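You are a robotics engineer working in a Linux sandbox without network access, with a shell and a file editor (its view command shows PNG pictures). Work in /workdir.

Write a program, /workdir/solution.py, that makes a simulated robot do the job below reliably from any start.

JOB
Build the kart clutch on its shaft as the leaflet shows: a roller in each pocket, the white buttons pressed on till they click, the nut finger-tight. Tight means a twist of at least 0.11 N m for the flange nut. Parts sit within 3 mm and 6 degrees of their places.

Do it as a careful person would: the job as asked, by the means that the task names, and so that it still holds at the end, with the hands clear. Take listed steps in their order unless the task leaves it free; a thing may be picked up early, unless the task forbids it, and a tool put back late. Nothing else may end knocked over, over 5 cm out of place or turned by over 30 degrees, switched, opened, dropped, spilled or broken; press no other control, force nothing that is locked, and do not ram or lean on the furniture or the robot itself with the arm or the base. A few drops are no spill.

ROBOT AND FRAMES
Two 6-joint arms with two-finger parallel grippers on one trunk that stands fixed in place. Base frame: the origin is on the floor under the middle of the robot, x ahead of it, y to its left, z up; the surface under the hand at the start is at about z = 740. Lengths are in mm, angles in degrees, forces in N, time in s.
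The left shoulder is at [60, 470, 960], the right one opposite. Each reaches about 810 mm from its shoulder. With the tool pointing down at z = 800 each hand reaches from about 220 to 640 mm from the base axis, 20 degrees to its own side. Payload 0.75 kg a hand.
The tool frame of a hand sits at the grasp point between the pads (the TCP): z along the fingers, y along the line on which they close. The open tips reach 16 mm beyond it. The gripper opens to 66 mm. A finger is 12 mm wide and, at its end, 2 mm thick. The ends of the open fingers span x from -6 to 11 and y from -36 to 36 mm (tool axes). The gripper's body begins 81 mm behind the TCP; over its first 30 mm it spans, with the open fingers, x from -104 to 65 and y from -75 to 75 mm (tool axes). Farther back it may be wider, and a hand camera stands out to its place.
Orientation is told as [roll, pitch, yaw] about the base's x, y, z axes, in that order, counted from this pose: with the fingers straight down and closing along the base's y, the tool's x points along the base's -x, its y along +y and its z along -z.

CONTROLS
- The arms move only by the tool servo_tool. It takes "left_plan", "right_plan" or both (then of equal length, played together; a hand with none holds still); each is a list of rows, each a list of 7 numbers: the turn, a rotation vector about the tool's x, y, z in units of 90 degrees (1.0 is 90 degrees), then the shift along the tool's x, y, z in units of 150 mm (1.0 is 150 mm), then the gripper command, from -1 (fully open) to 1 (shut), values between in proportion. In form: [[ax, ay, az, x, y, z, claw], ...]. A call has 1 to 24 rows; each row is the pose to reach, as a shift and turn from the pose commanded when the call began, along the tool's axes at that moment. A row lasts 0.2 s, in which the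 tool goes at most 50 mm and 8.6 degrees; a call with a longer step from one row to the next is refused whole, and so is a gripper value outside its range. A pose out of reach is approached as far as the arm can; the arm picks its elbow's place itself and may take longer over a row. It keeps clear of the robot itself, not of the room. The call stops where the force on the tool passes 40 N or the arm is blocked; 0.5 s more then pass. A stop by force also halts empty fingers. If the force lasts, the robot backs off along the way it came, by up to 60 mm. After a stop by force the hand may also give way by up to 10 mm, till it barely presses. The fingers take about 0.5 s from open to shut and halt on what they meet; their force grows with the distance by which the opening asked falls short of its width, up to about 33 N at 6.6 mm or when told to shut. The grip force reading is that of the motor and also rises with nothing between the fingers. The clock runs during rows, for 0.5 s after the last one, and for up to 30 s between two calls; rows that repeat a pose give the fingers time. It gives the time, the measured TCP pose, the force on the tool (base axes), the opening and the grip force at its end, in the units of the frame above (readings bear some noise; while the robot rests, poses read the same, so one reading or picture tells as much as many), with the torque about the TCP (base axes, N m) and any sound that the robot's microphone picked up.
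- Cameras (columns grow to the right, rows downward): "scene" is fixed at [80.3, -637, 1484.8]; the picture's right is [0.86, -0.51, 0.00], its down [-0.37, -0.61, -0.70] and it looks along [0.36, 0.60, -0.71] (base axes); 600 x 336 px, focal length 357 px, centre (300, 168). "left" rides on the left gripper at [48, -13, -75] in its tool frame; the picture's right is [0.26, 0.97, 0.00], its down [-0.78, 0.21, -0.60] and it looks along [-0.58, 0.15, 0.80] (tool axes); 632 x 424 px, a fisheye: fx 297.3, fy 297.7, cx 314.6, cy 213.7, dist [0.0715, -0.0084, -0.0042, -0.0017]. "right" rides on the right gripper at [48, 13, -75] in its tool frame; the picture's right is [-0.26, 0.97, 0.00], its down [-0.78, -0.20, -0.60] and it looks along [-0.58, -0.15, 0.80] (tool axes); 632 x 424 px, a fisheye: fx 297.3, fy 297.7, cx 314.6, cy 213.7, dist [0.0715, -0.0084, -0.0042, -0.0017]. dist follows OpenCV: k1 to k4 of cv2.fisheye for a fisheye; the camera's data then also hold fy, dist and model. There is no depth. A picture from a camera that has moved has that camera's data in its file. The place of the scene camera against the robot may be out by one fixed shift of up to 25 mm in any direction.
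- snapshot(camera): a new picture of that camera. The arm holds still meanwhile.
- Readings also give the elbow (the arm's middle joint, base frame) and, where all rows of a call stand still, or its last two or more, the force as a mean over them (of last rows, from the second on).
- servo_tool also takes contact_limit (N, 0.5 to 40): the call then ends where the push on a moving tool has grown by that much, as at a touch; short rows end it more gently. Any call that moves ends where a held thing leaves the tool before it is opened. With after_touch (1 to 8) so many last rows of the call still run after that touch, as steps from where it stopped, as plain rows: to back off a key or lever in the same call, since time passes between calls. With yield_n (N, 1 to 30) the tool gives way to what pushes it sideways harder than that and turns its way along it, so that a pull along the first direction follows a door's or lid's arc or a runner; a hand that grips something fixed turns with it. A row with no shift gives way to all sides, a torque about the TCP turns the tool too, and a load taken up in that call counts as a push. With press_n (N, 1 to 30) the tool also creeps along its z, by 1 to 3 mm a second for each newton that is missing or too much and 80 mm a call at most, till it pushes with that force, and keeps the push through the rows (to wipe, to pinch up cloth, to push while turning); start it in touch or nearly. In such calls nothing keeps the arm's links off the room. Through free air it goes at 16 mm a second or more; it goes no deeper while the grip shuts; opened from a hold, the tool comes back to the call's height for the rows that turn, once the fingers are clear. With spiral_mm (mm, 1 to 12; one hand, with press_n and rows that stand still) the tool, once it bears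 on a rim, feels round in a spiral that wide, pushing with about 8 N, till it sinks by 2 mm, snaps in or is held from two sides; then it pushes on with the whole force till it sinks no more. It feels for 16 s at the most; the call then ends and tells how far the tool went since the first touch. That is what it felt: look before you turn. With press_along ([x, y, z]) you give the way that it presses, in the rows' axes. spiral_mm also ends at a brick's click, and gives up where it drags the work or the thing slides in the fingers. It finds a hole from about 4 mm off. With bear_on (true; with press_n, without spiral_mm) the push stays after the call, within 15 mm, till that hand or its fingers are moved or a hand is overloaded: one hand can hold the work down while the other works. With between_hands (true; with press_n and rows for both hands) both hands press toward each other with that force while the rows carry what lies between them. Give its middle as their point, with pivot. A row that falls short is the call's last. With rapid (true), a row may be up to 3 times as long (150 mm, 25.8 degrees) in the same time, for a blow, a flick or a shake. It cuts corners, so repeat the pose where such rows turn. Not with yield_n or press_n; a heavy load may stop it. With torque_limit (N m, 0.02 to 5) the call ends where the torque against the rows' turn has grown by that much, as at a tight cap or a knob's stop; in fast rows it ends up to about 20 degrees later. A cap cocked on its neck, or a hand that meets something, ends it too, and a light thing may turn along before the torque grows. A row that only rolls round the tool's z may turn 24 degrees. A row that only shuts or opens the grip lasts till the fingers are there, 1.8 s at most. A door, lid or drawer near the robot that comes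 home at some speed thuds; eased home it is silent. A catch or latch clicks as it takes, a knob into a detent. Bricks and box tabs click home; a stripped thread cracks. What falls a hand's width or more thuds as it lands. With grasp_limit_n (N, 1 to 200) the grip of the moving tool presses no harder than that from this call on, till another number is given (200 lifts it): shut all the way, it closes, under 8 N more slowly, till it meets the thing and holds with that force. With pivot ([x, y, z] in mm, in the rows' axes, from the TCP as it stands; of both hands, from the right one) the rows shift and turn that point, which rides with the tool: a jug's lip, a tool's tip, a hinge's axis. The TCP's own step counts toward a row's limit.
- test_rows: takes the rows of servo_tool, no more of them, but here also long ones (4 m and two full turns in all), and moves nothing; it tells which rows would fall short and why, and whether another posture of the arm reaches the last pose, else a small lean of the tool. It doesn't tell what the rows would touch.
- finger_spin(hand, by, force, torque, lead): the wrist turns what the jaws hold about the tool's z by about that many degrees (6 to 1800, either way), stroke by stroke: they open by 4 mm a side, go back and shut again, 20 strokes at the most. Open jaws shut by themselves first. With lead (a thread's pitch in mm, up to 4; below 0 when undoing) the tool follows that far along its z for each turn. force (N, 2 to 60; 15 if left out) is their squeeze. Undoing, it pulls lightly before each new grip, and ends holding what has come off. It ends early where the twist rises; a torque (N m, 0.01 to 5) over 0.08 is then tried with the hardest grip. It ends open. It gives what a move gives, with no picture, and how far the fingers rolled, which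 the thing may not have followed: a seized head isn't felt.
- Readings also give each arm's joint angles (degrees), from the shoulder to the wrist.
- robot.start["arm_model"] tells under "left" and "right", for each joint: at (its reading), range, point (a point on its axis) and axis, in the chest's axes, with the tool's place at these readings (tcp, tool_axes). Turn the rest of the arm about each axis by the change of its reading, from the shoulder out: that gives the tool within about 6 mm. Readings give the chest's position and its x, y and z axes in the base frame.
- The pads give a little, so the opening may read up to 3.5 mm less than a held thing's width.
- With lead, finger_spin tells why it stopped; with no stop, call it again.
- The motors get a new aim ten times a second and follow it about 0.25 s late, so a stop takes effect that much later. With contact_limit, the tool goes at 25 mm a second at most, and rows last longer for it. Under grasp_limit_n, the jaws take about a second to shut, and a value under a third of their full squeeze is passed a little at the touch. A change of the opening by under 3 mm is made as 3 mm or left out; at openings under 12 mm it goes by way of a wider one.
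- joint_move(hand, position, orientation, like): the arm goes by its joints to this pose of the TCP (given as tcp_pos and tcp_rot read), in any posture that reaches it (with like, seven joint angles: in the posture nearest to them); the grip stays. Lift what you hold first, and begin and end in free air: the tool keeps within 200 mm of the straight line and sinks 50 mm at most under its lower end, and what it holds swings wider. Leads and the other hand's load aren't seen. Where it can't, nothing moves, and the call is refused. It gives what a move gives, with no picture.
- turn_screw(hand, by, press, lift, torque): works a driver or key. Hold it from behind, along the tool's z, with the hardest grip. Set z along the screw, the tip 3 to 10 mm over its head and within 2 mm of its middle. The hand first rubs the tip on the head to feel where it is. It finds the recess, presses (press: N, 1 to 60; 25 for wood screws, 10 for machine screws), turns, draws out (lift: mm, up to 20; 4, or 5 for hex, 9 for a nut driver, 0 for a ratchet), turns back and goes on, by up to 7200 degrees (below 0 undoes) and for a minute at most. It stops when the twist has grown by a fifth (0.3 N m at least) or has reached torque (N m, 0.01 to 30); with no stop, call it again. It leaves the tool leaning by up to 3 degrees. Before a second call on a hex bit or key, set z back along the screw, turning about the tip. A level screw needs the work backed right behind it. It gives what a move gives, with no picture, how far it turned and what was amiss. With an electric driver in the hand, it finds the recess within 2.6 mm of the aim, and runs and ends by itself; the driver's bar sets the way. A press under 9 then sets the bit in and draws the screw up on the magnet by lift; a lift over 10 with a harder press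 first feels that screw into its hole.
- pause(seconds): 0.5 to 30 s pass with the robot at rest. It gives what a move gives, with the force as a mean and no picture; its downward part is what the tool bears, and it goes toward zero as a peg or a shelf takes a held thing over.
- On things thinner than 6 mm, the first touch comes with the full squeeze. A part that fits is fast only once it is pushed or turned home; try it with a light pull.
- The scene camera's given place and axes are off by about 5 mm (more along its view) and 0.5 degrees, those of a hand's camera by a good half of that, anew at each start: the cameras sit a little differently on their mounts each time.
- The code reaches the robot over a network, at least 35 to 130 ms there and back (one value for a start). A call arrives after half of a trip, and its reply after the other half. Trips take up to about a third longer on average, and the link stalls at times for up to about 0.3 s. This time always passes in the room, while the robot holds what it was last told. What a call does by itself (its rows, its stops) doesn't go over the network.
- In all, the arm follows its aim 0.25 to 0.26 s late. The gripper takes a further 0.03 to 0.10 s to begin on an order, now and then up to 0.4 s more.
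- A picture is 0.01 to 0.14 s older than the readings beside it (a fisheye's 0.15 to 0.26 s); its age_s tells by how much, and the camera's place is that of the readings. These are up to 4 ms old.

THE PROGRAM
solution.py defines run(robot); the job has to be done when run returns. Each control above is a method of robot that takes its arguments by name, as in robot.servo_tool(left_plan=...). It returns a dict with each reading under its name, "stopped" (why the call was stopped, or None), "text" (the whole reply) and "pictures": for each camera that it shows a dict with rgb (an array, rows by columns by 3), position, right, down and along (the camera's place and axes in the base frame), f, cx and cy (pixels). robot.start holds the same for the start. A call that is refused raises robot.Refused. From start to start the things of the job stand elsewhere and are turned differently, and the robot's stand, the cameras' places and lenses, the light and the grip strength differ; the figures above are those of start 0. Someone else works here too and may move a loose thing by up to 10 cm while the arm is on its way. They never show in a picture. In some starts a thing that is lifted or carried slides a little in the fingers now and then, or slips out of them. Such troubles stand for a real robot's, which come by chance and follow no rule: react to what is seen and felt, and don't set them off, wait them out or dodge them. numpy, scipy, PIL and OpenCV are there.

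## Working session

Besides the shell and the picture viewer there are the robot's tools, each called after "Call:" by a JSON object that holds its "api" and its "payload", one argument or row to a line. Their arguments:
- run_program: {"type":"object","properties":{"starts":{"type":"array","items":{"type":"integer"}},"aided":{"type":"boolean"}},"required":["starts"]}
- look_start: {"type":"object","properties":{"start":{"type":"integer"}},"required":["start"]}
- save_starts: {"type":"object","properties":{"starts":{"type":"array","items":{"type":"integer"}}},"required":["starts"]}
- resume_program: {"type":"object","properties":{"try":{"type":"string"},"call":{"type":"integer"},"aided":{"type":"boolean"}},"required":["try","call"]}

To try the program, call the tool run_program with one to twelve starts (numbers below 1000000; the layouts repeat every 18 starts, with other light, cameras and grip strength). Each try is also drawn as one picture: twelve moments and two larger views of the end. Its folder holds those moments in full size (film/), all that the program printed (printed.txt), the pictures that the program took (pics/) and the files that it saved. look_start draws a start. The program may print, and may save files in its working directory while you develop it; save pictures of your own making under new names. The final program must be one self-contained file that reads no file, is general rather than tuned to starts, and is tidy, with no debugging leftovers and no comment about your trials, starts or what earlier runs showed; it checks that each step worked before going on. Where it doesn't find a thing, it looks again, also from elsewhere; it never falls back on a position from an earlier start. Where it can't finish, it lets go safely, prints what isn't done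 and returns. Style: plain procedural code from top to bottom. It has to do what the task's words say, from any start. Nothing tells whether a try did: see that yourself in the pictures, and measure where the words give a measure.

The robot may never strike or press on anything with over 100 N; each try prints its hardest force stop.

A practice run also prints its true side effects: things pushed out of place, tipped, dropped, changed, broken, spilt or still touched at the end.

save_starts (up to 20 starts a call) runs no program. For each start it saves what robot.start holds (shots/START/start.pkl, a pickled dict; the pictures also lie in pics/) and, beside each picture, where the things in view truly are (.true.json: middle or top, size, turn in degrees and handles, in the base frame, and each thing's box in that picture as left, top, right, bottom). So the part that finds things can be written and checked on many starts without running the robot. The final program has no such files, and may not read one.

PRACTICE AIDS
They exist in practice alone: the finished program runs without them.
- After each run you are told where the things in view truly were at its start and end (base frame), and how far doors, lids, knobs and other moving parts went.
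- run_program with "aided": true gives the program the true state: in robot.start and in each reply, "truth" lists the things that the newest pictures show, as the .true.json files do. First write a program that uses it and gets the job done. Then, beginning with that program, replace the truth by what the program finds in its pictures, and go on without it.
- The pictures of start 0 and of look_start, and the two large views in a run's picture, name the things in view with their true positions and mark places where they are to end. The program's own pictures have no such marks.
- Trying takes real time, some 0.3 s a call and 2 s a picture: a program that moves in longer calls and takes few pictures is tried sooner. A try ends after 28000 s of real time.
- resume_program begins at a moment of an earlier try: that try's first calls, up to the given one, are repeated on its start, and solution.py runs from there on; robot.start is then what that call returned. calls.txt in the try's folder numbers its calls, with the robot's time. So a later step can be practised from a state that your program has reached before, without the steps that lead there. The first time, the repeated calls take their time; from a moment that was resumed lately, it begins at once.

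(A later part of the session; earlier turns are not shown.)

```bash
cd /workdir && wc -l src/*.py
```

```text
  142 src/10_geometry.py
  106 src/20_camera.py
   39 src/25_hand.py
   94 src/30_calibration.py
  135 src/40_edges.py
  166 src/50_motion.py
   46 src/55_survey.py
  218 src/60_find.py
  226 src/65_plan.py
  357 src/70_handling.py
  102 src/80_rings.py
  167 src/85_pockets.py
   97 src/90_run.py
 1895 total
```

```bash
cd /workdir && cat src/10_geometry.py src/20_camera.py src/25_hand.py
```

```text
import cv2
import numpy as np
from scipy.spatial.transform import Rotation

# ---------------------------------------------------------------- geometry

HANDS = ('left', 'right')
OTHER = {'left': 'right', 'right': 'left'}
UP = np.array([0.0, 0.0, 1.0])
TOOL_DOWN = np.diag([-1.0, 1.0, -1.0])
TABLE = 740.0


def rot(vector):
    """Rotation matrix of a rotation vector in degrees."""
    return cv2.Rodrigues(np.radians(np.asarray(vector, float)))[0]


def rotvec(matrix):
    return Rotation.from_matrix(matrix).as_rotvec(degrees=True)


def rot_x(angle):
    return rot([angle, 0, 0])


def rot_y(angle):
    return rot([0, angle, 0])


def rot_z(angle):
    return rot([0, 0, angle])


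def wrap(angle, period=360.0):
    return (angle + period / 2) % period - period / 2


def unit(vector):
    return vector / np.maximum(np.linalg.norm(vector, axis=-1, keepdims=True), 1e-9)


def heading(angle):
    """Level unit vector at an azimuth in degrees."""
    return np.array([np.cos(np.radians(angle)), np.sin(np.radians(angle)), 0.0])


def azimuth(vector):
    return np.degrees(np.arctan2(vector[1], vector[0]))


def gap(a, b):
    """Level distance between two points."""
    return np.hypot(a[0] - b[0], a[1] - b[1])


def at_height(point, z):
    return np.array([point[0], point[1], z], float)


def tool_turn(facing, lean):
    """Tool axes with the camera looking toward `facing` and the fingers leaning that way."""
    return rot_z(facing) @ rot_y(-lean) @ TOOL_DOWN


# ---------------------------------------------------------------- kinematics
# Joint vectors: base turn, shoulder, elbow, forearm roll, wrist pitch, tool roll.

SHOULDER = {'left': np.array([60.0, 470.0, 959.6]), 'right': np.array([60.0, -470.0, 959.6])}
UPPER_ARM = np.array([60.0, 0.0, 300.0])
FOREARM, HAND_LENGTH = 300.0, 199.4
MIRROR = np.array([-1, 1, 1, -1, 1, -1])
LOAD = {'left': 0.0, 'right': 0.0}


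def chain(hand, q):
    """Tool position and axes, and each joint's axis and pivot."""
    base = rot_z(q[0])
    upper = base @ rot_y(q[1])
    fore = upper @ rot_y(q[2])
    rolled = fore @ rot_z(q[3])
    pitched = rolled @ rot_y(q[4])
    tool = pitched @ rot_z(q[5])
    shoulder = SHOULDER[hand]
    elbow = shoulder + upper @ UPPER_ARM
    wrist = elbow + FOREARM * fore[:, 2]
    axes = np.array([base[:, 2], upper[:, 1], fore[:, 1], rolled[:, 2], pitched[:, 1], tool[:, 2]])
    pivots = np.array([shoulder, shoulder, elbow, wrist, wrist, wrist])
    return wrist + HAND_LENGTH * tool[:, 2], tool, axes, pivots


def forward(hand, q):
    return chain(hand, q)[:2]


def jacobian(hand, q):
    """Tool shift (mm) and turn (degrees) for each degree of each joint."""
    tip, _, axes, pivots = chain(hand, q)
    return np.vstack([np.radians(np.cross(axes, tip - pivots).T), axes.T])


def inverse(hand, positions, turns):
    """Elbow-up joint angles for one or many tool poses; beyond the arm's length the elbow is straight."""
    wrist = positions - HAND_LENGTH * turns[..., 2] - SHOULDER[hand]
    upper, crank = np.linalg.norm(UPPER_ARM), np.arctan2(UPPER_ARM[0], UPPER_ARM[2])
    reach = np.clip(np.linalg.norm(wrist, axis=-1), 60, upper + FOREARM - 0.01)
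    lift = np.arccos((upper ** 2 + reach ** 2 - FOREARM ** 2) / (2 * upper * reach))
    q0 = np.arctan2(wrist[..., 1], wrist[..., 0])
    q1 = np.arctan2(np.hypot(wrist[..., 0], wrist[..., 1]), wrist[..., 2]) - lift - crank
    q2 = np.arccos((reach ** 2 - upper ** 2 - FOREARM ** 2) / (2 * upper * FOREARM)) + crank
    rest = Rotation.from_euler('ZY', np.stack([q0, q1 + q2], -1)).inv().as_matrix() @ turns
    return np.degrees(np.stack([q0, q1, q2, np.arctan2(rest[..., 1, 2], rest[..., 0, 2]),
                                np.arccos(np.clip(rest[..., 2, 2], -1, 1)),
                                np.arctan2(rest[..., 2, 1], -rest[..., 2, 0])], -1))


def weight_torque(hand, q):
    """Rough torque of the arm's weight and its load about each joint, in N m."""
    tip, tool, axes, pivots = chain(hand, q)
    shoulder, elbow, wrist = pivots[1:4]
    places = np.array([(shoulder + elbow) / 2, (elbow + wrist) / 2, wrist, wrist + 90 * tool[:, 2],
                       tip + 10 * tool[:, 2]])
    masses = np.array([1.2, 1.0, 0.6, 0.7, LOAD[hand]])
    carried = np.arange(6)[:, None] <= np.array([1, 2, 4, 5, 5])
    levers = ((places - pivots[:, None]) * (masses * carried)[..., None]).sum(1)
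    return (np.cross(levers, -0.0098 * UP) * axes).sum(1)


def read_joints(hand, reply):
    """Joint angles of a reply, sharpened with the finer tool and elbow readings."""
    listed = np.delete(reply[hand + '_joint angles'], 2) * (MIRROR if hand == 'left' else 1)
    turn = Rotation.from_euler('xyz', reply[hand + '_tcp_rot'], degrees=True).as_matrix() @ TOOL_DOWN
    tip, tool, axes, pivots = chain(hand, listed)
    elbow = np.zeros((3, 6))
    elbow[:, :2] = np.radians(np.cross(axes[:2], pivots[2] - pivots[:2]).T)
    weights = np.repeat([10, 20, 2, 25], [3, 3, 3, 6])
    rows = np.vstack([jacobian(hand, listed), elbow, np.eye(6)])
    errors = np.r_[reply[hand + '_tcp_pos'] - tip, rotvec(turn @ tool.T),
                   reply[hand + '_elbow'] - pivots[2], np.zeros(6)]
    return listed + np.linalg.lstsq(rows * weights[:, None], errors * weights, rcond=None)[0]


# ---------------------------------------------------------------- true poses
# The readings come from the motors. The true pose is the read one corrected by
# joint offsets, sag under the arm's weight, and a shifted base and camera mount.

TERMS = {'offset': [1.0, 1.5, 1.5, 2.0, 2.0, 3.0], 'sag': [0.0, 0.05, 0.1, 0.2, 0.2, 0.0],
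         'base_shift': [3.0] * 3, 'base_turn': [0.4] * 3, 'mount_shift': [3.0] * 3, 'mount_turn': [0.3] * 3}
ARM = {hand: {term: np.zeros(len(spread)) for term, spread in TERMS.items()} for hand in HANDS}


def true_tool(hand, q):
    """True tool position and axes at these joint readings."""
    arm = ARM[hand]
    tip, tool = forward(hand, q + arm['offset'] + arm['sag'] * weight_torque(hand, q))
    base = rot(arm['base_turn'])
    return SHOULDER[hand] + arm['base_shift'] + base @ (tip - SHOULDER[hand]), base @ tool


def rough_joints(hand, positions, turns):
    """Joint readings for one or many true tool poses, leaving out the sag."""
    arm = ARM[hand]
    base = rot(arm['base_turn'])
    positions = SHOULDER[hand] + (positions - SHOULDER[hand] - arm['base_shift']) @ base
    return inverse(hand, positions, base.T @ turns) - arm['offset']


def joints_for(hand, position, turn):
    """Joint readings at which the tool truly has this pose."""
    q = rough_joints(hand, position, turn)
    return q - ARM[hand]['sag'] * weight_torque(hand, q)


def mount(hand):
    """The camera's place and axes in the tool frame."""
    arm = ARM[hand]
    place, axes = arm['lens']['mount']
    return place + arm['mount_shift'], rot(arm['mount_turn']) @ axes


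def locate(view):
    """Give a picture its true tool and camera pose."""
    tip, tool = true_tool(view['hand'], view['q'])
    place, axes = mount(view['hand'])
    view.update(tip=tip, tool=tool, eye=tip + tool @ place, axes=tool @ axes)
    return view


# ---------------------------------------------------------------- pictures

def learn_lens(hand, reply):
    picture = reply['pictures'][hand]
    tool = Rotation.from_euler('xyz', reply[hand + '_tcp_rot'], degrees=True).as_matrix() @ TOOL_DOWN
    axes = np.array([picture['right'], picture['down'], picture['along']]).T
    ARM[hand]['lens'] = {
        'focal': np.array([picture['f'], picture.get('fy', picture['f'])]),
        'centre': np.array([picture['cx'], picture['cy']]),
        'dist': np.array(picture['dist']) if 'dist' in picture else None,
        'mount': (tool.T @ (np.array(picture['position']) - reply[hand + '_tcp_pos']),
                  Rotation.from_matrix(tool.T @ axes).as_matrix())}


def to_pixels(hand, local):
    """Pixels of points given in the camera's axes."""
    lens = ARM[hand]['lens']
    side = np.maximum(np.hypot(local[..., 0], local[..., 1]), 1e-9)
    angle = np.arctan2(side, local[..., 2])
    if lens['dist'] is None:
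        radius = np.tan(np.minimum(angle, 1.5))
    else:
        angle = np.minimum(angle, 1.4)
        radius = angle * np.polyval(np.r_[lens['dist'][::-1], 1], angle ** 2)
    return lens['centre'] + lens['focal'] * local[..., :2] * (radius / side)[..., None]


def project(view, points):
    return to_pixels(view['hand'], (points - view['eye']) @ view['axes'])


def sample(image, pixels, interpolation=cv2.INTER_LINEAR):
    """Values of an image at an array of pixel positions; zero outside."""
    grid = np.ascontiguousarray(pixels.reshape(-1, pixels.shape[-2], 2), np.float32)
    values = cv2.remap(image, grid, None, interpolation)
    return values.reshape(pixels.shape[:-1] + image.shape[2:])


def blur(image, sigma):
    return cv2.GaussianBlur(image, (0, 0), sigma)


def disc(radius):
    return cv2.getStructuringElement(cv2.MORPH_ELLIPSE, (2 * int(radius) + 1,) * 2)


def level_grid(low, high, z, step=1.0):
    """Points of a level rectangle; rows run along x, columns along y."""
    x, y = np.meshgrid(np.arange(low[0], high[0], step), np.arange(low[1], high[1], step), indexing='ij')
    return np.dstack([x, y, np.full_like(x, z)])


def top_view(view, grid, flattest=0.5):
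    """The picture resampled on a level grid, and where that is of use."""
    pixels = project(view, grid)
    steepness = (view['eye'][2] - grid[..., 2]) / np.linalg.norm(grid - view['eye'], axis=-1)
    seen = (sample(view['clear'], pixels, cv2.INTER_NEAREST) > 0) & (steepness > flattest)
    return sample(view['rgb'], pixels).astype(np.float32), seen


# ---------------------------------------------------------------- the hand's shape

def lattice(xs, ys, zs):
    return np.array([[x, y, z] for x in xs for y in ys for z in zs], float)


FINGER_TIP = np.array([3.0, 0.6, 15.8])
HAND_BODY = np.vstack([lattice((-22, 0, 22), np.linspace(-75, 75, 8), (-76,)),
                       lattice((-22, 22), np.linspace(-75, 75, 8), (-102,)),
                       lattice((42, 63), (-22, 0, 22), (-72, -92)),
                       lattice((-108, -85, -62, -38), (-24, 0, 24), (-100, -135)),
                       lattice((-28, 28), (-26, 0, 26), (-125, -150, -175, -200))])


def finger_points(width, side):
    """Points on one finger, in the tool frame."""
    return np.array([[x, FINGER_TIP[1] + side * (width / 2 + y), FINGER_TIP[2] - depth]
                     for depth in (0, 4, 9, 15, 22, 30, 42, 56, 72, 90)
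                     for x in np.linspace(-2 - 0.39 * min(depth, 58), 8 + 0.3 * min(depth, 62), 3)
                     for y in (0.14 * depth, 2 + 0.44 * min(depth, 60))])


def clear_of_fingers(view):
    """Mask of the pixels that show neither a finger nor the dark rim of the lens."""
    hand = view['hand']
    place, axes = mount(hand)
    hidden = np.zeros(view['rgb'].shape[:2], np.uint8)
    for side in (-1, 1):
        pixels = to_pixels(hand, (finger_points(view['width'], side) - place) @ axes).reshape(-1, 6, 2)
        for near, far in zip(pixels, pixels[1:]):
            cv2.fillConvexPoly(hidden, cv2.convexHull(np.vstack([near, far]).round().astype(np.int32)), 1)
    hidden = cv2.dilate(hidden, disc(4))
    lens = ARM[hand]['lens']
    rows, columns = np.indices(hidden.shape)
    off_axis = np.hypot(columns - lens['centre'][0], rows - lens['centre'][1]) / lens['focal'][0]
    clear = ((hidden == 0) & (off_axis < 1.1)).astype(np.uint8)
    return cv2.copyMakeBorder(clear[3:-3, 3:-3], 3, 3, 3, 3, cv2.BORDER_CONSTANT)
```

```bash
cd /workdir && cat src/30_calibration.py src/40_edges.py src/50_motion.py
```

```text
# ---------------------------------------------------------------- self-calibration

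BENCH_LOW, BENCH_HIGH, MAP_STEP = (150, -720), (790, 720), 2.0


def grain_marks(view):
    """Knots and specks of the bench top: places, rays in the camera's axes, descriptors."""
    low = np.maximum(view['eye'][:2] - 480, BENCH_LOW)
    grid = level_grid(low, np.minimum(view['eye'][:2] + 480, BENCH_HIGH), TABLE)
    top, seen = top_view(view, grid)
    logs = np.log(blur(top, 1.2) + 8)
    tint = logs - np.median(logs[seen], axis=0)
    light = tint.mean(2)
    wood = seen & (np.linalg.norm(tint - light[..., None], axis=2) < 0.17) & (light > -0.6)
    wood = cv2.morphologyEx(wood.astype(np.uint8), cv2.MORPH_CLOSE, disc(4)) & seen
    grey, weight = np.log(top.mean(2) + 8), wood.astype(np.float32)
    detail = (grey - blur(grey * weight, 12) / (blur(weight, 12) + 1e-4)) * weight
    detail = np.clip(128 + 300 * blur(detail, 0.9), 0, 255).astype(np.uint8)
    sift = cv2.SIFT_create(nfeatures=1500, contrastThreshold=0.012, edgeThreshold=6)
    spots = {k.pt: cv2.KeyPoint(*k.pt, k.size, 0, k.response, k.octave)
             for k in sift.detect(detail, cv2.erode(wood, disc(6))) if k.size < 14}
    if len(spots) < 12:
        return None
    spots, descriptors = sift.compute(detail, list(spots.values()))
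    places = np.array([grid[0, 0] + [k.pt[1] - 0.25, k.pt[0] - 0.25, 0] for k in spots])
    return places, unit((places - view['eye']) @ view['axes']), descriptors


def match_marks(a, b, radius, tolerance):
    """Rays of the marks that two pictures have in common."""
    apart = np.hypot(*(a[0][:, None, k] - b[0][None, :, k] for k in range(2)))
    unlike = (a[2] ** 2).sum(1)[:, None] + (b[2] ** 2).sum(1) - 2 * a[2] @ b[2].T + 1e8 * (apart > radius)
    nearest = unlike.argmin(1)
    best = np.partition(unlike, 1, axis=1)
    first = np.flatnonzero((best[:, 0] < 300 ** 2) & (best[:, 0] < 0.72 * best[:, 1])
                           & (unlike.argmin(0)[nearest] == np.arange(len(nearest))))
    if len(first) < 12:
        return None
    warp, agreed = cv2.findHomography(a[0][first, :2], b[0][nearest[first], :2], cv2.RANSAC, tolerance)
    if warp is None or agreed.sum() < 12:
        return None
    first = first[agreed.ravel() > 0]
    return a[1][first], b[1][nearest[first]]


def adjust_terms(views, pairs):
    """Fit the correction terms so that matched rays meet on the bench; gives the misfit in mm."""
    slots = [(hand, term, k, spread) for hand in HANDS for term, spreads in TERMS.items()
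             for k, spread in enumerate(spreads) if spread]
    spreads = np.array([slot[3] for slot in slots])
    owners = [np.concatenate([[pair[k]] * len(pair[2]) for pair in pairs]) for k in (0, 1)]
    rays = [np.concatenate([pair[k] for pair in pairs]) for k in (2, 3)]

    def misfit(values):
        for (hand, term, k, _), value in zip(slots, values):
            ARM[hand][term][k] = value
        eyes = np.array([locate(view)['eye'] for view in views])
        axes = np.array([view['axes'] for view in views])
        hits, ranges = [], 0
        for owner, ray in zip(owners, rays):
            way = np.einsum('nij,nj->ni', axes[owner], ray)
            length = (TABLE - eyes[owner, 2]) / way[:, 2]
            hits.append(eyes[owner, :2] + way[:, :2] * length[:, None])
            ranges = ranges + length
        return ((hits[0] - hits[1]) * (700 / ranges)[:, None]).ravel()

    values = np.array([ARM[hand][term][k] for hand, term, k, _ in slots])
    for softness in (8, 3, 1.5, 0.7, 0.7):
        errors = misfit(values)
        slopes = np.array([misfit(values + 0.01 * step) - errors for step in np.eye(len(slots))]).T / 0.01
        weighted = slopes.T * (0.5 / (1 + (errors / softness) ** 2))
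        values -= np.linalg.solve(weighted @ slopes + np.diag(spreads ** -2.0),
                                  weighted @ errors + values / spreads ** 2)
    return np.median(np.abs(misfit(values)))


def calibrate(views):
    """Find the arms' correction terms from the survey; tells whether that worked."""
    for radius, tolerance in ((90, 3.0), (7, 1.3)):
        marks = [grain_marks(locate(view)) for view in views]
        pairs = []
        for i, a in enumerate(marks):
            for j, b in enumerate(marks[:i]):
                common = match_marks(a, b, radius, tolerance) if a and b else None
                if common:
                    pairs.append((i, j) + common)
        if len(pairs) < len(views):
            return False
        misfit = adjust_terms(views, pairs)
    tied = [views[k]['hand'] for k in {k for pair in pairs for k in pair[:2]}]
    print('calibration: %d marks, misfit %.2f mm' % (sum(len(pair[2]) for pair in pairs), misfit))
    return misfit < 0.7 and all(tied.count(hand) >= 6 for hand in HANDS)


# ---------------------------------------------------------------- shapes of the parts
# An outline is an array of short 3D strokes: [..., n, (point, direction), xyz].

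def circle(radius, z, centre=(0, 0)):
    angles = np.linspace(0, 2 * np.pi, int(12 + 1.5 * radius), endpoint=False)
    out = np.c_[np.cos(angles), np.sin(angles), 0 * angles]
    return np.stack([radius * out + [centre[0], centre[1], z], np.cross(UP, out)], 1)


def segment(a, b):
    a, b = np.array(a, float), np.array(b, float)
    count = int(np.clip(np.linalg.norm(b - a) / 2, 2, 14))
    points = a + np.outer((np.arange(count) + 0.5) / count, b - a)
    return np.stack([points, np.tile(unit(b - a), (count, 1))], 1)


def repeated(strokes, angles):
    return np.vstack([np.vstack(strokes) @ rot_z(angle).T for angle in angles])


POST_RADIUS, POCKET_RADIUS = 41.6, 34.2
POSTS, POCKETS = (30, 150, 270), range(0, 360, 60)

# A part's own z is its axis. Cones are (radius, z, radius, z) of an outer face; rims are
# (radius, z, side it is seen from); marks are further strokes on the upper side.
SHAPES = {
    'collar': {'cones': [(8.5, 31, 8.5, 60), (22, 16.5, 22, 28.5)], 'rims': [(21.5, 29.3, 1)]},
    'spacer': {'cones': [(15.9, 0.8, 15.9, 9.2)], 'rims': [(15.8, 9.4, 1), (9.1, 9.7, 1)]},
    'fixed sheave': {'cones': [(52, 0, 52, 2), (12, 20, 12, 58)], 'rims': [(52, 2, 1), (11.7, 58, 1), (9, 58, 1)]},
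    'idler': {'cones': [(16.9, 0.8, 16.9, 13.2)], 'rims': [(16.8, 13.4, 1), (12.9, 13.6, 1)]},
    'sliding sheave': {
        'cones': [], 'rims': [(52, 21.5, 1), (49, 21.5, 1), (16.5, 32, 1), (12.9, 32, 1)],
        'marks': np.vstack([repeated([segment((24, y, 22), (47, y, 22)) for y in (-10.4, -8.65, 8.65, 10.4)], POCKETS),
                            repeated([circle(4.75, 23.5, (POST_RADIUS, 0)), circle(2.4, 33.5, (POST_RADIUS, 0))],
                                     POSTS)])},
    'roller': {'cones': [(8.8, -6, 8.8, 6)], 'rims': [(8.8, 6, 1), (8.8, -6, -1), (5.5, 6, 1), (5.5, -6, -1)]},
    'button': {'cones': [(6.5, -10.2, 6.5, -1.3), (6.5, -1.3, 6.5, 8), (6.5, 8, 4.5, 10.5)],
               'rims': [(4.5, 10.5, 1), (6.2, -10.5, -1), (2.8, -9.5, -1)]},
    'ramp plate': {
        'cones': [], 'rims': [(49.7, 4, 1), (14.7, 16, 1), (9.3, 16, 1)],
        'marks': repeated([segment((34, -7.5, 4), (34, 7.5, 4)), segment((34, 7.5, 4), (49, 7.5, 4)),
                           segment((34, -7.5, 4), (49, -7.5, 4))], POSTS)},
    'washer': {'cones': [(15.9, 0.6, 15.9, 4.4)], 'rims': [(15.8, 4.5, 1), (6.6, 4.7, 1)]},
    'nut': {'cones': [(12.5, 0, 12.5, 2)], 'rims': [(12.5, 2, 1), (6, 14, 1), (12.5, 0, -1), (6, 0, -1)],
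            'marks': repeated([segment((9, -5.2, 14), (9, 5.2, 14))], POCKETS)}}


def outline_of(kind, eye):
    """The strokes of a part that show from an eye given in the part's own axes."""
    shape, level = SHAPES[kind], unit(at_height(eye, 0))
    strokes = [circle(radius, z) for radius, z, side in shape['rims'] if (eye[2] - z) * side > 0]
    if 'marks' in shape and eye[2] > 20:
        strokes.append(shape['marks'])
    for low_radius, low, high_radius, high in shape['cones']:
        aside = np.degrees(np.arccos(min(low_radius / np.hypot(eye[0], eye[1]), 1)))
        for side in (-1, 1):
            out = rot_z(side * aside) @ level
            strokes.append(segment(low_radius * out + low * UP, high_radius * out + high * UP))
        for radius, z, far in ((low_radius, low, eye[2] > low), (high_radius, high, eye[2] < high)):
            ring = circle(radius, z)
            if far:
                strokes.append(ring[ring[:, 0] @ level > radius * np.cos(np.radians(aside))])
    return np.vstack(strokes)


# ---------------------------------------------------------------- fitting outlines to pictures

def posed(outline, positions, turns):
    """An outline at several poses."""
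    strokes = np.einsum('nij,skj->nski', turns, outline, optimize=True)
    strokes[:, :, 0] += positions[:, None]
    return strokes


def edge_field(view, points, sigma, tinted):
    """Colour gradient products of a picture round some points, and that patch's corner; `tinted` ignores shadows."""
    pixels, size = project(view, points).reshape(-1, 2), np.array(view['clear'].shape[::-1])
    low = np.clip(pixels.min(0) - 20, 0, size - 20).astype(int)
    high = np.clip(pixels.max(0) + 20, low + 20, size).astype(int)
    patch = np.s_[low[1]:high[1], low[0]:high[0]]
    image = blur(np.sqrt(view['rgb'][patch].astype(np.float32) + 4), sigma)
    if tinted:
        wood = unit(np.sqrt(wood_colour(view) + 4)).astype(np.float32)
        image = 1.6 * (image - 0.92 * (image @ wood)[..., None] * wood)
    dx, dy = (cv2.Sobel(image, cv2.CV_32F, k, 1 - k, scale=sigma / 8) for k in (1, 0))
    return np.dstack([(a * b).sum(2) for a, b in ((dx, dx), (dx, dy), (dy, dy))] + [view['clear'][patch]]), low


def edge_support(view, outline, positions, turns, sigma, tinted):
    """For each pose, how clearly the picture has edges along an outline, and how many strokes are in view."""
    field, corner = edge_field(view, posed(outline[::7], positions[:200], turns[:200])[:, :, 0], sigma, tinted)
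    sums = []
    for batch in np.array_split(np.arange(len(positions)), 1 + len(positions) * len(outline) // 40000):
        strokes = posed(outline, positions[batch], turns[batch])
        pixels = project(view, strokes[:, :, 0])
        along = unit(project(view, strokes[:, :, 0] + 0.2 * strokes[:, :, 1]) - pixels)
        xx, xy, yy, shown = np.moveaxis(sample(field, pixels - corner), -1, 0)
        across = xx * along[..., 1] ** 2 - 2 * xy * along[..., 0] * along[..., 1] + yy * along[..., 0] ** 2
        strength = np.maximum(across, 0) / np.sqrt(xx + yy + 1e-6) * (across / (xx + yy + 1e-6))
        sums.append(np.sum([shown * strength / (strength + 0.5), shown], -1))
    return np.hstack(sums)


def fit_pose(views, kind, position, turn, shifts, twists=(), stiffness=0.0, tinted=False):
    """Search the pose at which a part's outline lies best on the pictures' edges.

    `shifts` and `twists` are the vectors (mm, degrees) by which it may be off; `tinted` asks for its hue too.
    Gives the position, the turn and the mean support of the strokes in view.
    """
    moves = np.array([np.r_[v, 0, 0, 0] for v in shifts] + [np.r_[0, 0, 0, v] for v in twists]).reshape(-1, 6)
    outlines = [outline_of(kind, (view['eye'] - position) @ turn) for view in views]

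    def poses(amounts):
        steps = amounts @ moves
        return position + steps[:, :3], Rotation.from_rotvec(steps[:, 3:], degrees=True).as_matrix() @ turn

    def support(amounts, sigma):
        positions, turns = poses(amounts)
        sums = sum(edge_support(view, outline, positions, turns, sigma, tinted)
                   for view, outline in zip(views, outlines))
        hue = np.max([likeness(view, kind, positions, turns) for view in views], axis=0) if tinted else 1
        return hue * sums[0] / np.maximum(sums[1], max(20, 0.9 * sums[1].mean()))

    chance = np.random.default_rng(0)
    amounts = chance.uniform(-1, 1, (600 * len(moves), len(moves)))
    for sigma in (2.4, 2.4, 1.5, 1.5, 0.9, 0.9, 0.9, 0.9):
        scores = support(amounts, sigma) - stiffness * (amounts ** 2).sum(1)
        best = amounts[np.argsort(-scores)[:4 + 3 * len(moves)]]
        scatter = chance.normal(size=(40 * len(moves), len(best))) @ (best - best[0]) * (1.3 / np.sqrt(len(best)))
        scatter += chance.normal(size=scatter.shape) * 0.008 * sigma
        amounts = np.vstack([best, np.clip(best[0] + scatter, -1, 1)])
    positions, turns = poses(best[:1])
    return positions[0], turns[0], support(best[:1], 0.9)[0]


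# ---------------------------------------------------------------- moving the arms
# Each joint rests short of its aim by a bias, a sag and a friction band. These are
# learnt from the readings and added to the aims.

JOINT_LOW = np.array([-150, -60, 20, -160, 16, -168])
JOINT_HIGH = np.array([150, 69, 160, 160, 122, 168])
LAG_START = np.array([[0, 0, 0.28], [0, -0.11, 0.55], [0, -0.08, 0.5],
                      [0, -0.5, 0.17], [0, -0.6, 0.17], [0, 0, 0.4]])
GIVE = np.array([0.25, 0.25, 0.18, 1.15, 1.4, 1.15])  # degrees for each N m
HELD = {'left': None, 'right': None}
HEARD = []


def take_readings(reply):
    for hand in HANDS:
        ARM[hand].update(q=read_joints(hand, reply), listed=reply[hand + '_joint angles'], width=reply[hand + '_width'],
                         force=np.array(reply.get(hand + '_mean force', reply[hand + '_contact_force'])))
    HEARD.append(str(reply.get('heard', '')))
    return reply


def pose(hand):
    return true_tool(hand, ARM[hand]['q'])


def bearing(hand):
    """How hard the hand presses down on something, in N."""
    return ARM[hand]['force'][2] + 9.8 * LOAD[hand]


def strain(q):
    """How near joint vectors come to the joints' ends; infinite beyond them."""
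    margins = np.minimum(q - JOINT_LOW, JOINT_HIGH - q) / [30, 15, 35, 30, 20, 30]
    return np.where(margins.min(-1) > 0, (np.maximum(1 - margins, 0) ** 2).sum(-1), np.inf)


def lag_terms(hand, q, ways):
    return np.c_[np.ones(6), weight_torque(hand, q), ways]


def aim_for(hand, q, ways=np.zeros(6)):
    """The aim that brings the joints to q when they arrive moving in the given ways."""
    return q + (ARM[hand]['lag'] * lag_terms(hand, q, ways)).sum(1)


def learn_lag(hand, wanted, ways):
    """Kalman step on the lag of each joint that was meant to move."""
    arm = ARM[hand]
    for k, terms in enumerate(lag_terms(hand, wanted, ways)):
        if ways[k]:
            doubt = arm['doubt'][k] + np.diag([0.08, 0, 0.03]) ** 2
            gain = doubt @ terms / (terms @ doubt @ terms + 0.09 ** 2)
            arm['lag'][k] += gain * np.clip(wanted[k] - arm['q'][k], -0.6, 0.6)
            arm['doubt'][k] = doubt - np.outer(gain, terms @ doubt)


def reset_aim(robot, hand):
    """Give the arm an absolute aim where it stands, since a stop leaves its aim in doubt."""
    aim = aim_for(hand, ARM[hand]['q'])
    tip, tool = forward(hand, aim)
    angles = Rotation.from_matrix(tool @ TOOL_DOWN.T).as_euler('xyz', degrees=True)
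    take_readings(robot.joint_move(hand=hand, position=tip.tolist(), orientation=angles.tolist(),
                                   like=list(ARM[hand]['listed'])))
    ARM[hand].update(aim=aim, astray=False)


def step_size(hand, a, b):
    """The step between two joint vectors as a share of the longest row."""
    (tip_a, tool_a), (tip_b, tool_b) = forward(hand, a), forward(hand, b)
    return max(np.linalg.norm(tip_b - tip_a) / 48, np.linalg.norm(rotvec(tool_a.T @ tool_b)) / 8.3)


def play(robot, hand, aims, **options):
    """Send joint aims as rows; tells whether they all ran as asked."""
    arm = ARM[hand]
    aims = np.clip(aims, JOINT_LOW - 5, JOINT_HIGH + 0.8)
    rows = []
    for before, aim in zip([arm['aim']] + list(aims), aims):
        rows += list(np.linspace(before, aim, int(step_size(hand, before, aim) * 1.1) + 2)[1:])
    for batch in np.array_split(rows, -(-len(rows) // 24)):
        tip, tool = forward(hand, arm['aim'])
        plan = [[*rotvec(tool.T @ turn) / 90, *tool.T @ (place - tip) / 150, arm['claw']]
                for place, turn in (forward(hand, aim) for aim in batch)]
        reply = take_readings(robot.servo_tool(**{hand + '_plan': plan}, **options))
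        arm['aim'] = batch[-1]
        if reply['stopped']:
            arm.update(aim=arm['q'], astray=True)
        short = 'out of reach' in reply['text']
        if short:
            reset_aim(robot, hand)
        if HELD[hand] and arm['width'] < 7:
            thing, HELD[hand], LOAD[hand] = HELD[hand], None, 0.0
            thing.update(position=pose(hand)[0], fitted=False, lost=True)
            raise RuntimeError('the %s slipped out of the fingers' % thing['kind'])
        if short or reply['stopped']:
            return False
    return True


def follow(robot, hand, path, pace=0.7, free=True, **options):
    """Move smoothly through joint readings; `free` says that nothing should be touched on the way."""
    path = np.array([ARM[hand]['q']] + list(path))
    lengths = np.cumsum([0] + [step_size(hand, a, b) + np.abs(b - a).max() / 30 + 1e-6
                               for a, b in zip(path, path[1:])])
    ramp = np.arange(1.0, int(lengths[-1] / pace) + 5)
    speeds = np.minimum(1, np.minimum(ramp / 3, ramp[::-1] / 4))
    marks = lengths[-1] * np.cumsum(speeds) / speeds.sum()
    wanted = np.array([np.interp(marks, lengths, joint) for joint in path.T]).T
    steps = np.diff(wanted, axis=0, prepend=path[:1])
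    ways = np.sign(steps) * (np.abs(steps) > 1e-4)
    aims = [aim_for(hand, q, way) for q, way in zip(wanted, ways)]
    done = play(robot, hand, aims + aims[-1:] * 5, **options)
    if free and not done:
        raise RuntimeError('the %s arm was held up on its way' % hand)
    if done and np.isfinite(strain(path[-1])) and bearing(hand) < 8:
        learn_lag(hand, path[-1], ways[-1] if free else ways[-1] * [0, -1 < bearing(hand) < 3, 0, 0, 0, 0])
    return done


def bear_down(robot, hand, point, q, force):
    """Aim so that a point of the tool, resting at these joint readings, pushes straight down."""
    slopes = jacobian(hand, q + ARM[hand]['offset'])
    levers = np.degrees(slopes[2]) + np.cross(slopes[3:].T, true_tool(hand, q)[1] @ point)[:, 2]
    bends = -force * levers / 1000 * GIVE
    aim = aim_for(hand, q, np.clip(bends / 0.3, -1, 1)) + bends
    return play(robot, hand, np.linspace(ARM[hand]['aim'], aim, 4)[[1, 2, 3, 3, 3, 3]])


def rest(robot, hand, rows=2):
    """Let the joints sit in the middle of their friction."""
    return play(robot, hand, [aim_for(hand, ARM[hand]['q'])] * rows)


def nudged(hand, q, point, shift, twist=0.0, joints=(1, 3, 4, 5)):
    """Joint readings that shift a point of the tool and twist it about the vertical, by these joints."""
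    joints, q = list(joints), q.copy()
    tip, start = true_tool(hand, q)
    goal = tip + start @ point + shift
    weights = np.array([1, 1, 1 if 1 in joints else 0.02, 1])
    for _ in range(3):
        tip, tool = true_tool(hand, q)
        slopes = jacobian(hand, q + ARM[hand]['offset'])
        slopes[:3] += np.radians(np.cross(slopes[3:].T, tool @ point).T)
        slopes = slopes[[0, 1, 2, 5]][:, joints] * weights[:, None]
        error = np.r_[goal - tip - tool @ point, twist - rotvec(tool @ start.T)[2]] * weights
        q[joints] += np.linalg.solve(slopes.T @ slopes + 0.01 * np.eye(len(joints)), slopes.T @ error)
    return q


def set_grip(robot, hand, width):
    """Open the fingers to a width, or shut them with 0."""
    ARM[hand]['claw'] = float(np.clip(1 - width / 33, -1, 1))
    rest(robot, hand, 5)
    return ARM[hand]['width']


def wake_arms(robot):
    take_readings(robot.start)
    for hand in HANDS:
        learn_lens(hand, robot.start)
        spread = np.abs(LAG_START) * 0.25 + [0.1, 0, 0]
        ARM[hand].update(claw=-1.0, lag=LAG_START.copy(), doubt=np.array([np.diag(s ** 2) for s in spread]))
    for hand in HANDS:
        reset_aim(robot, hand)
```

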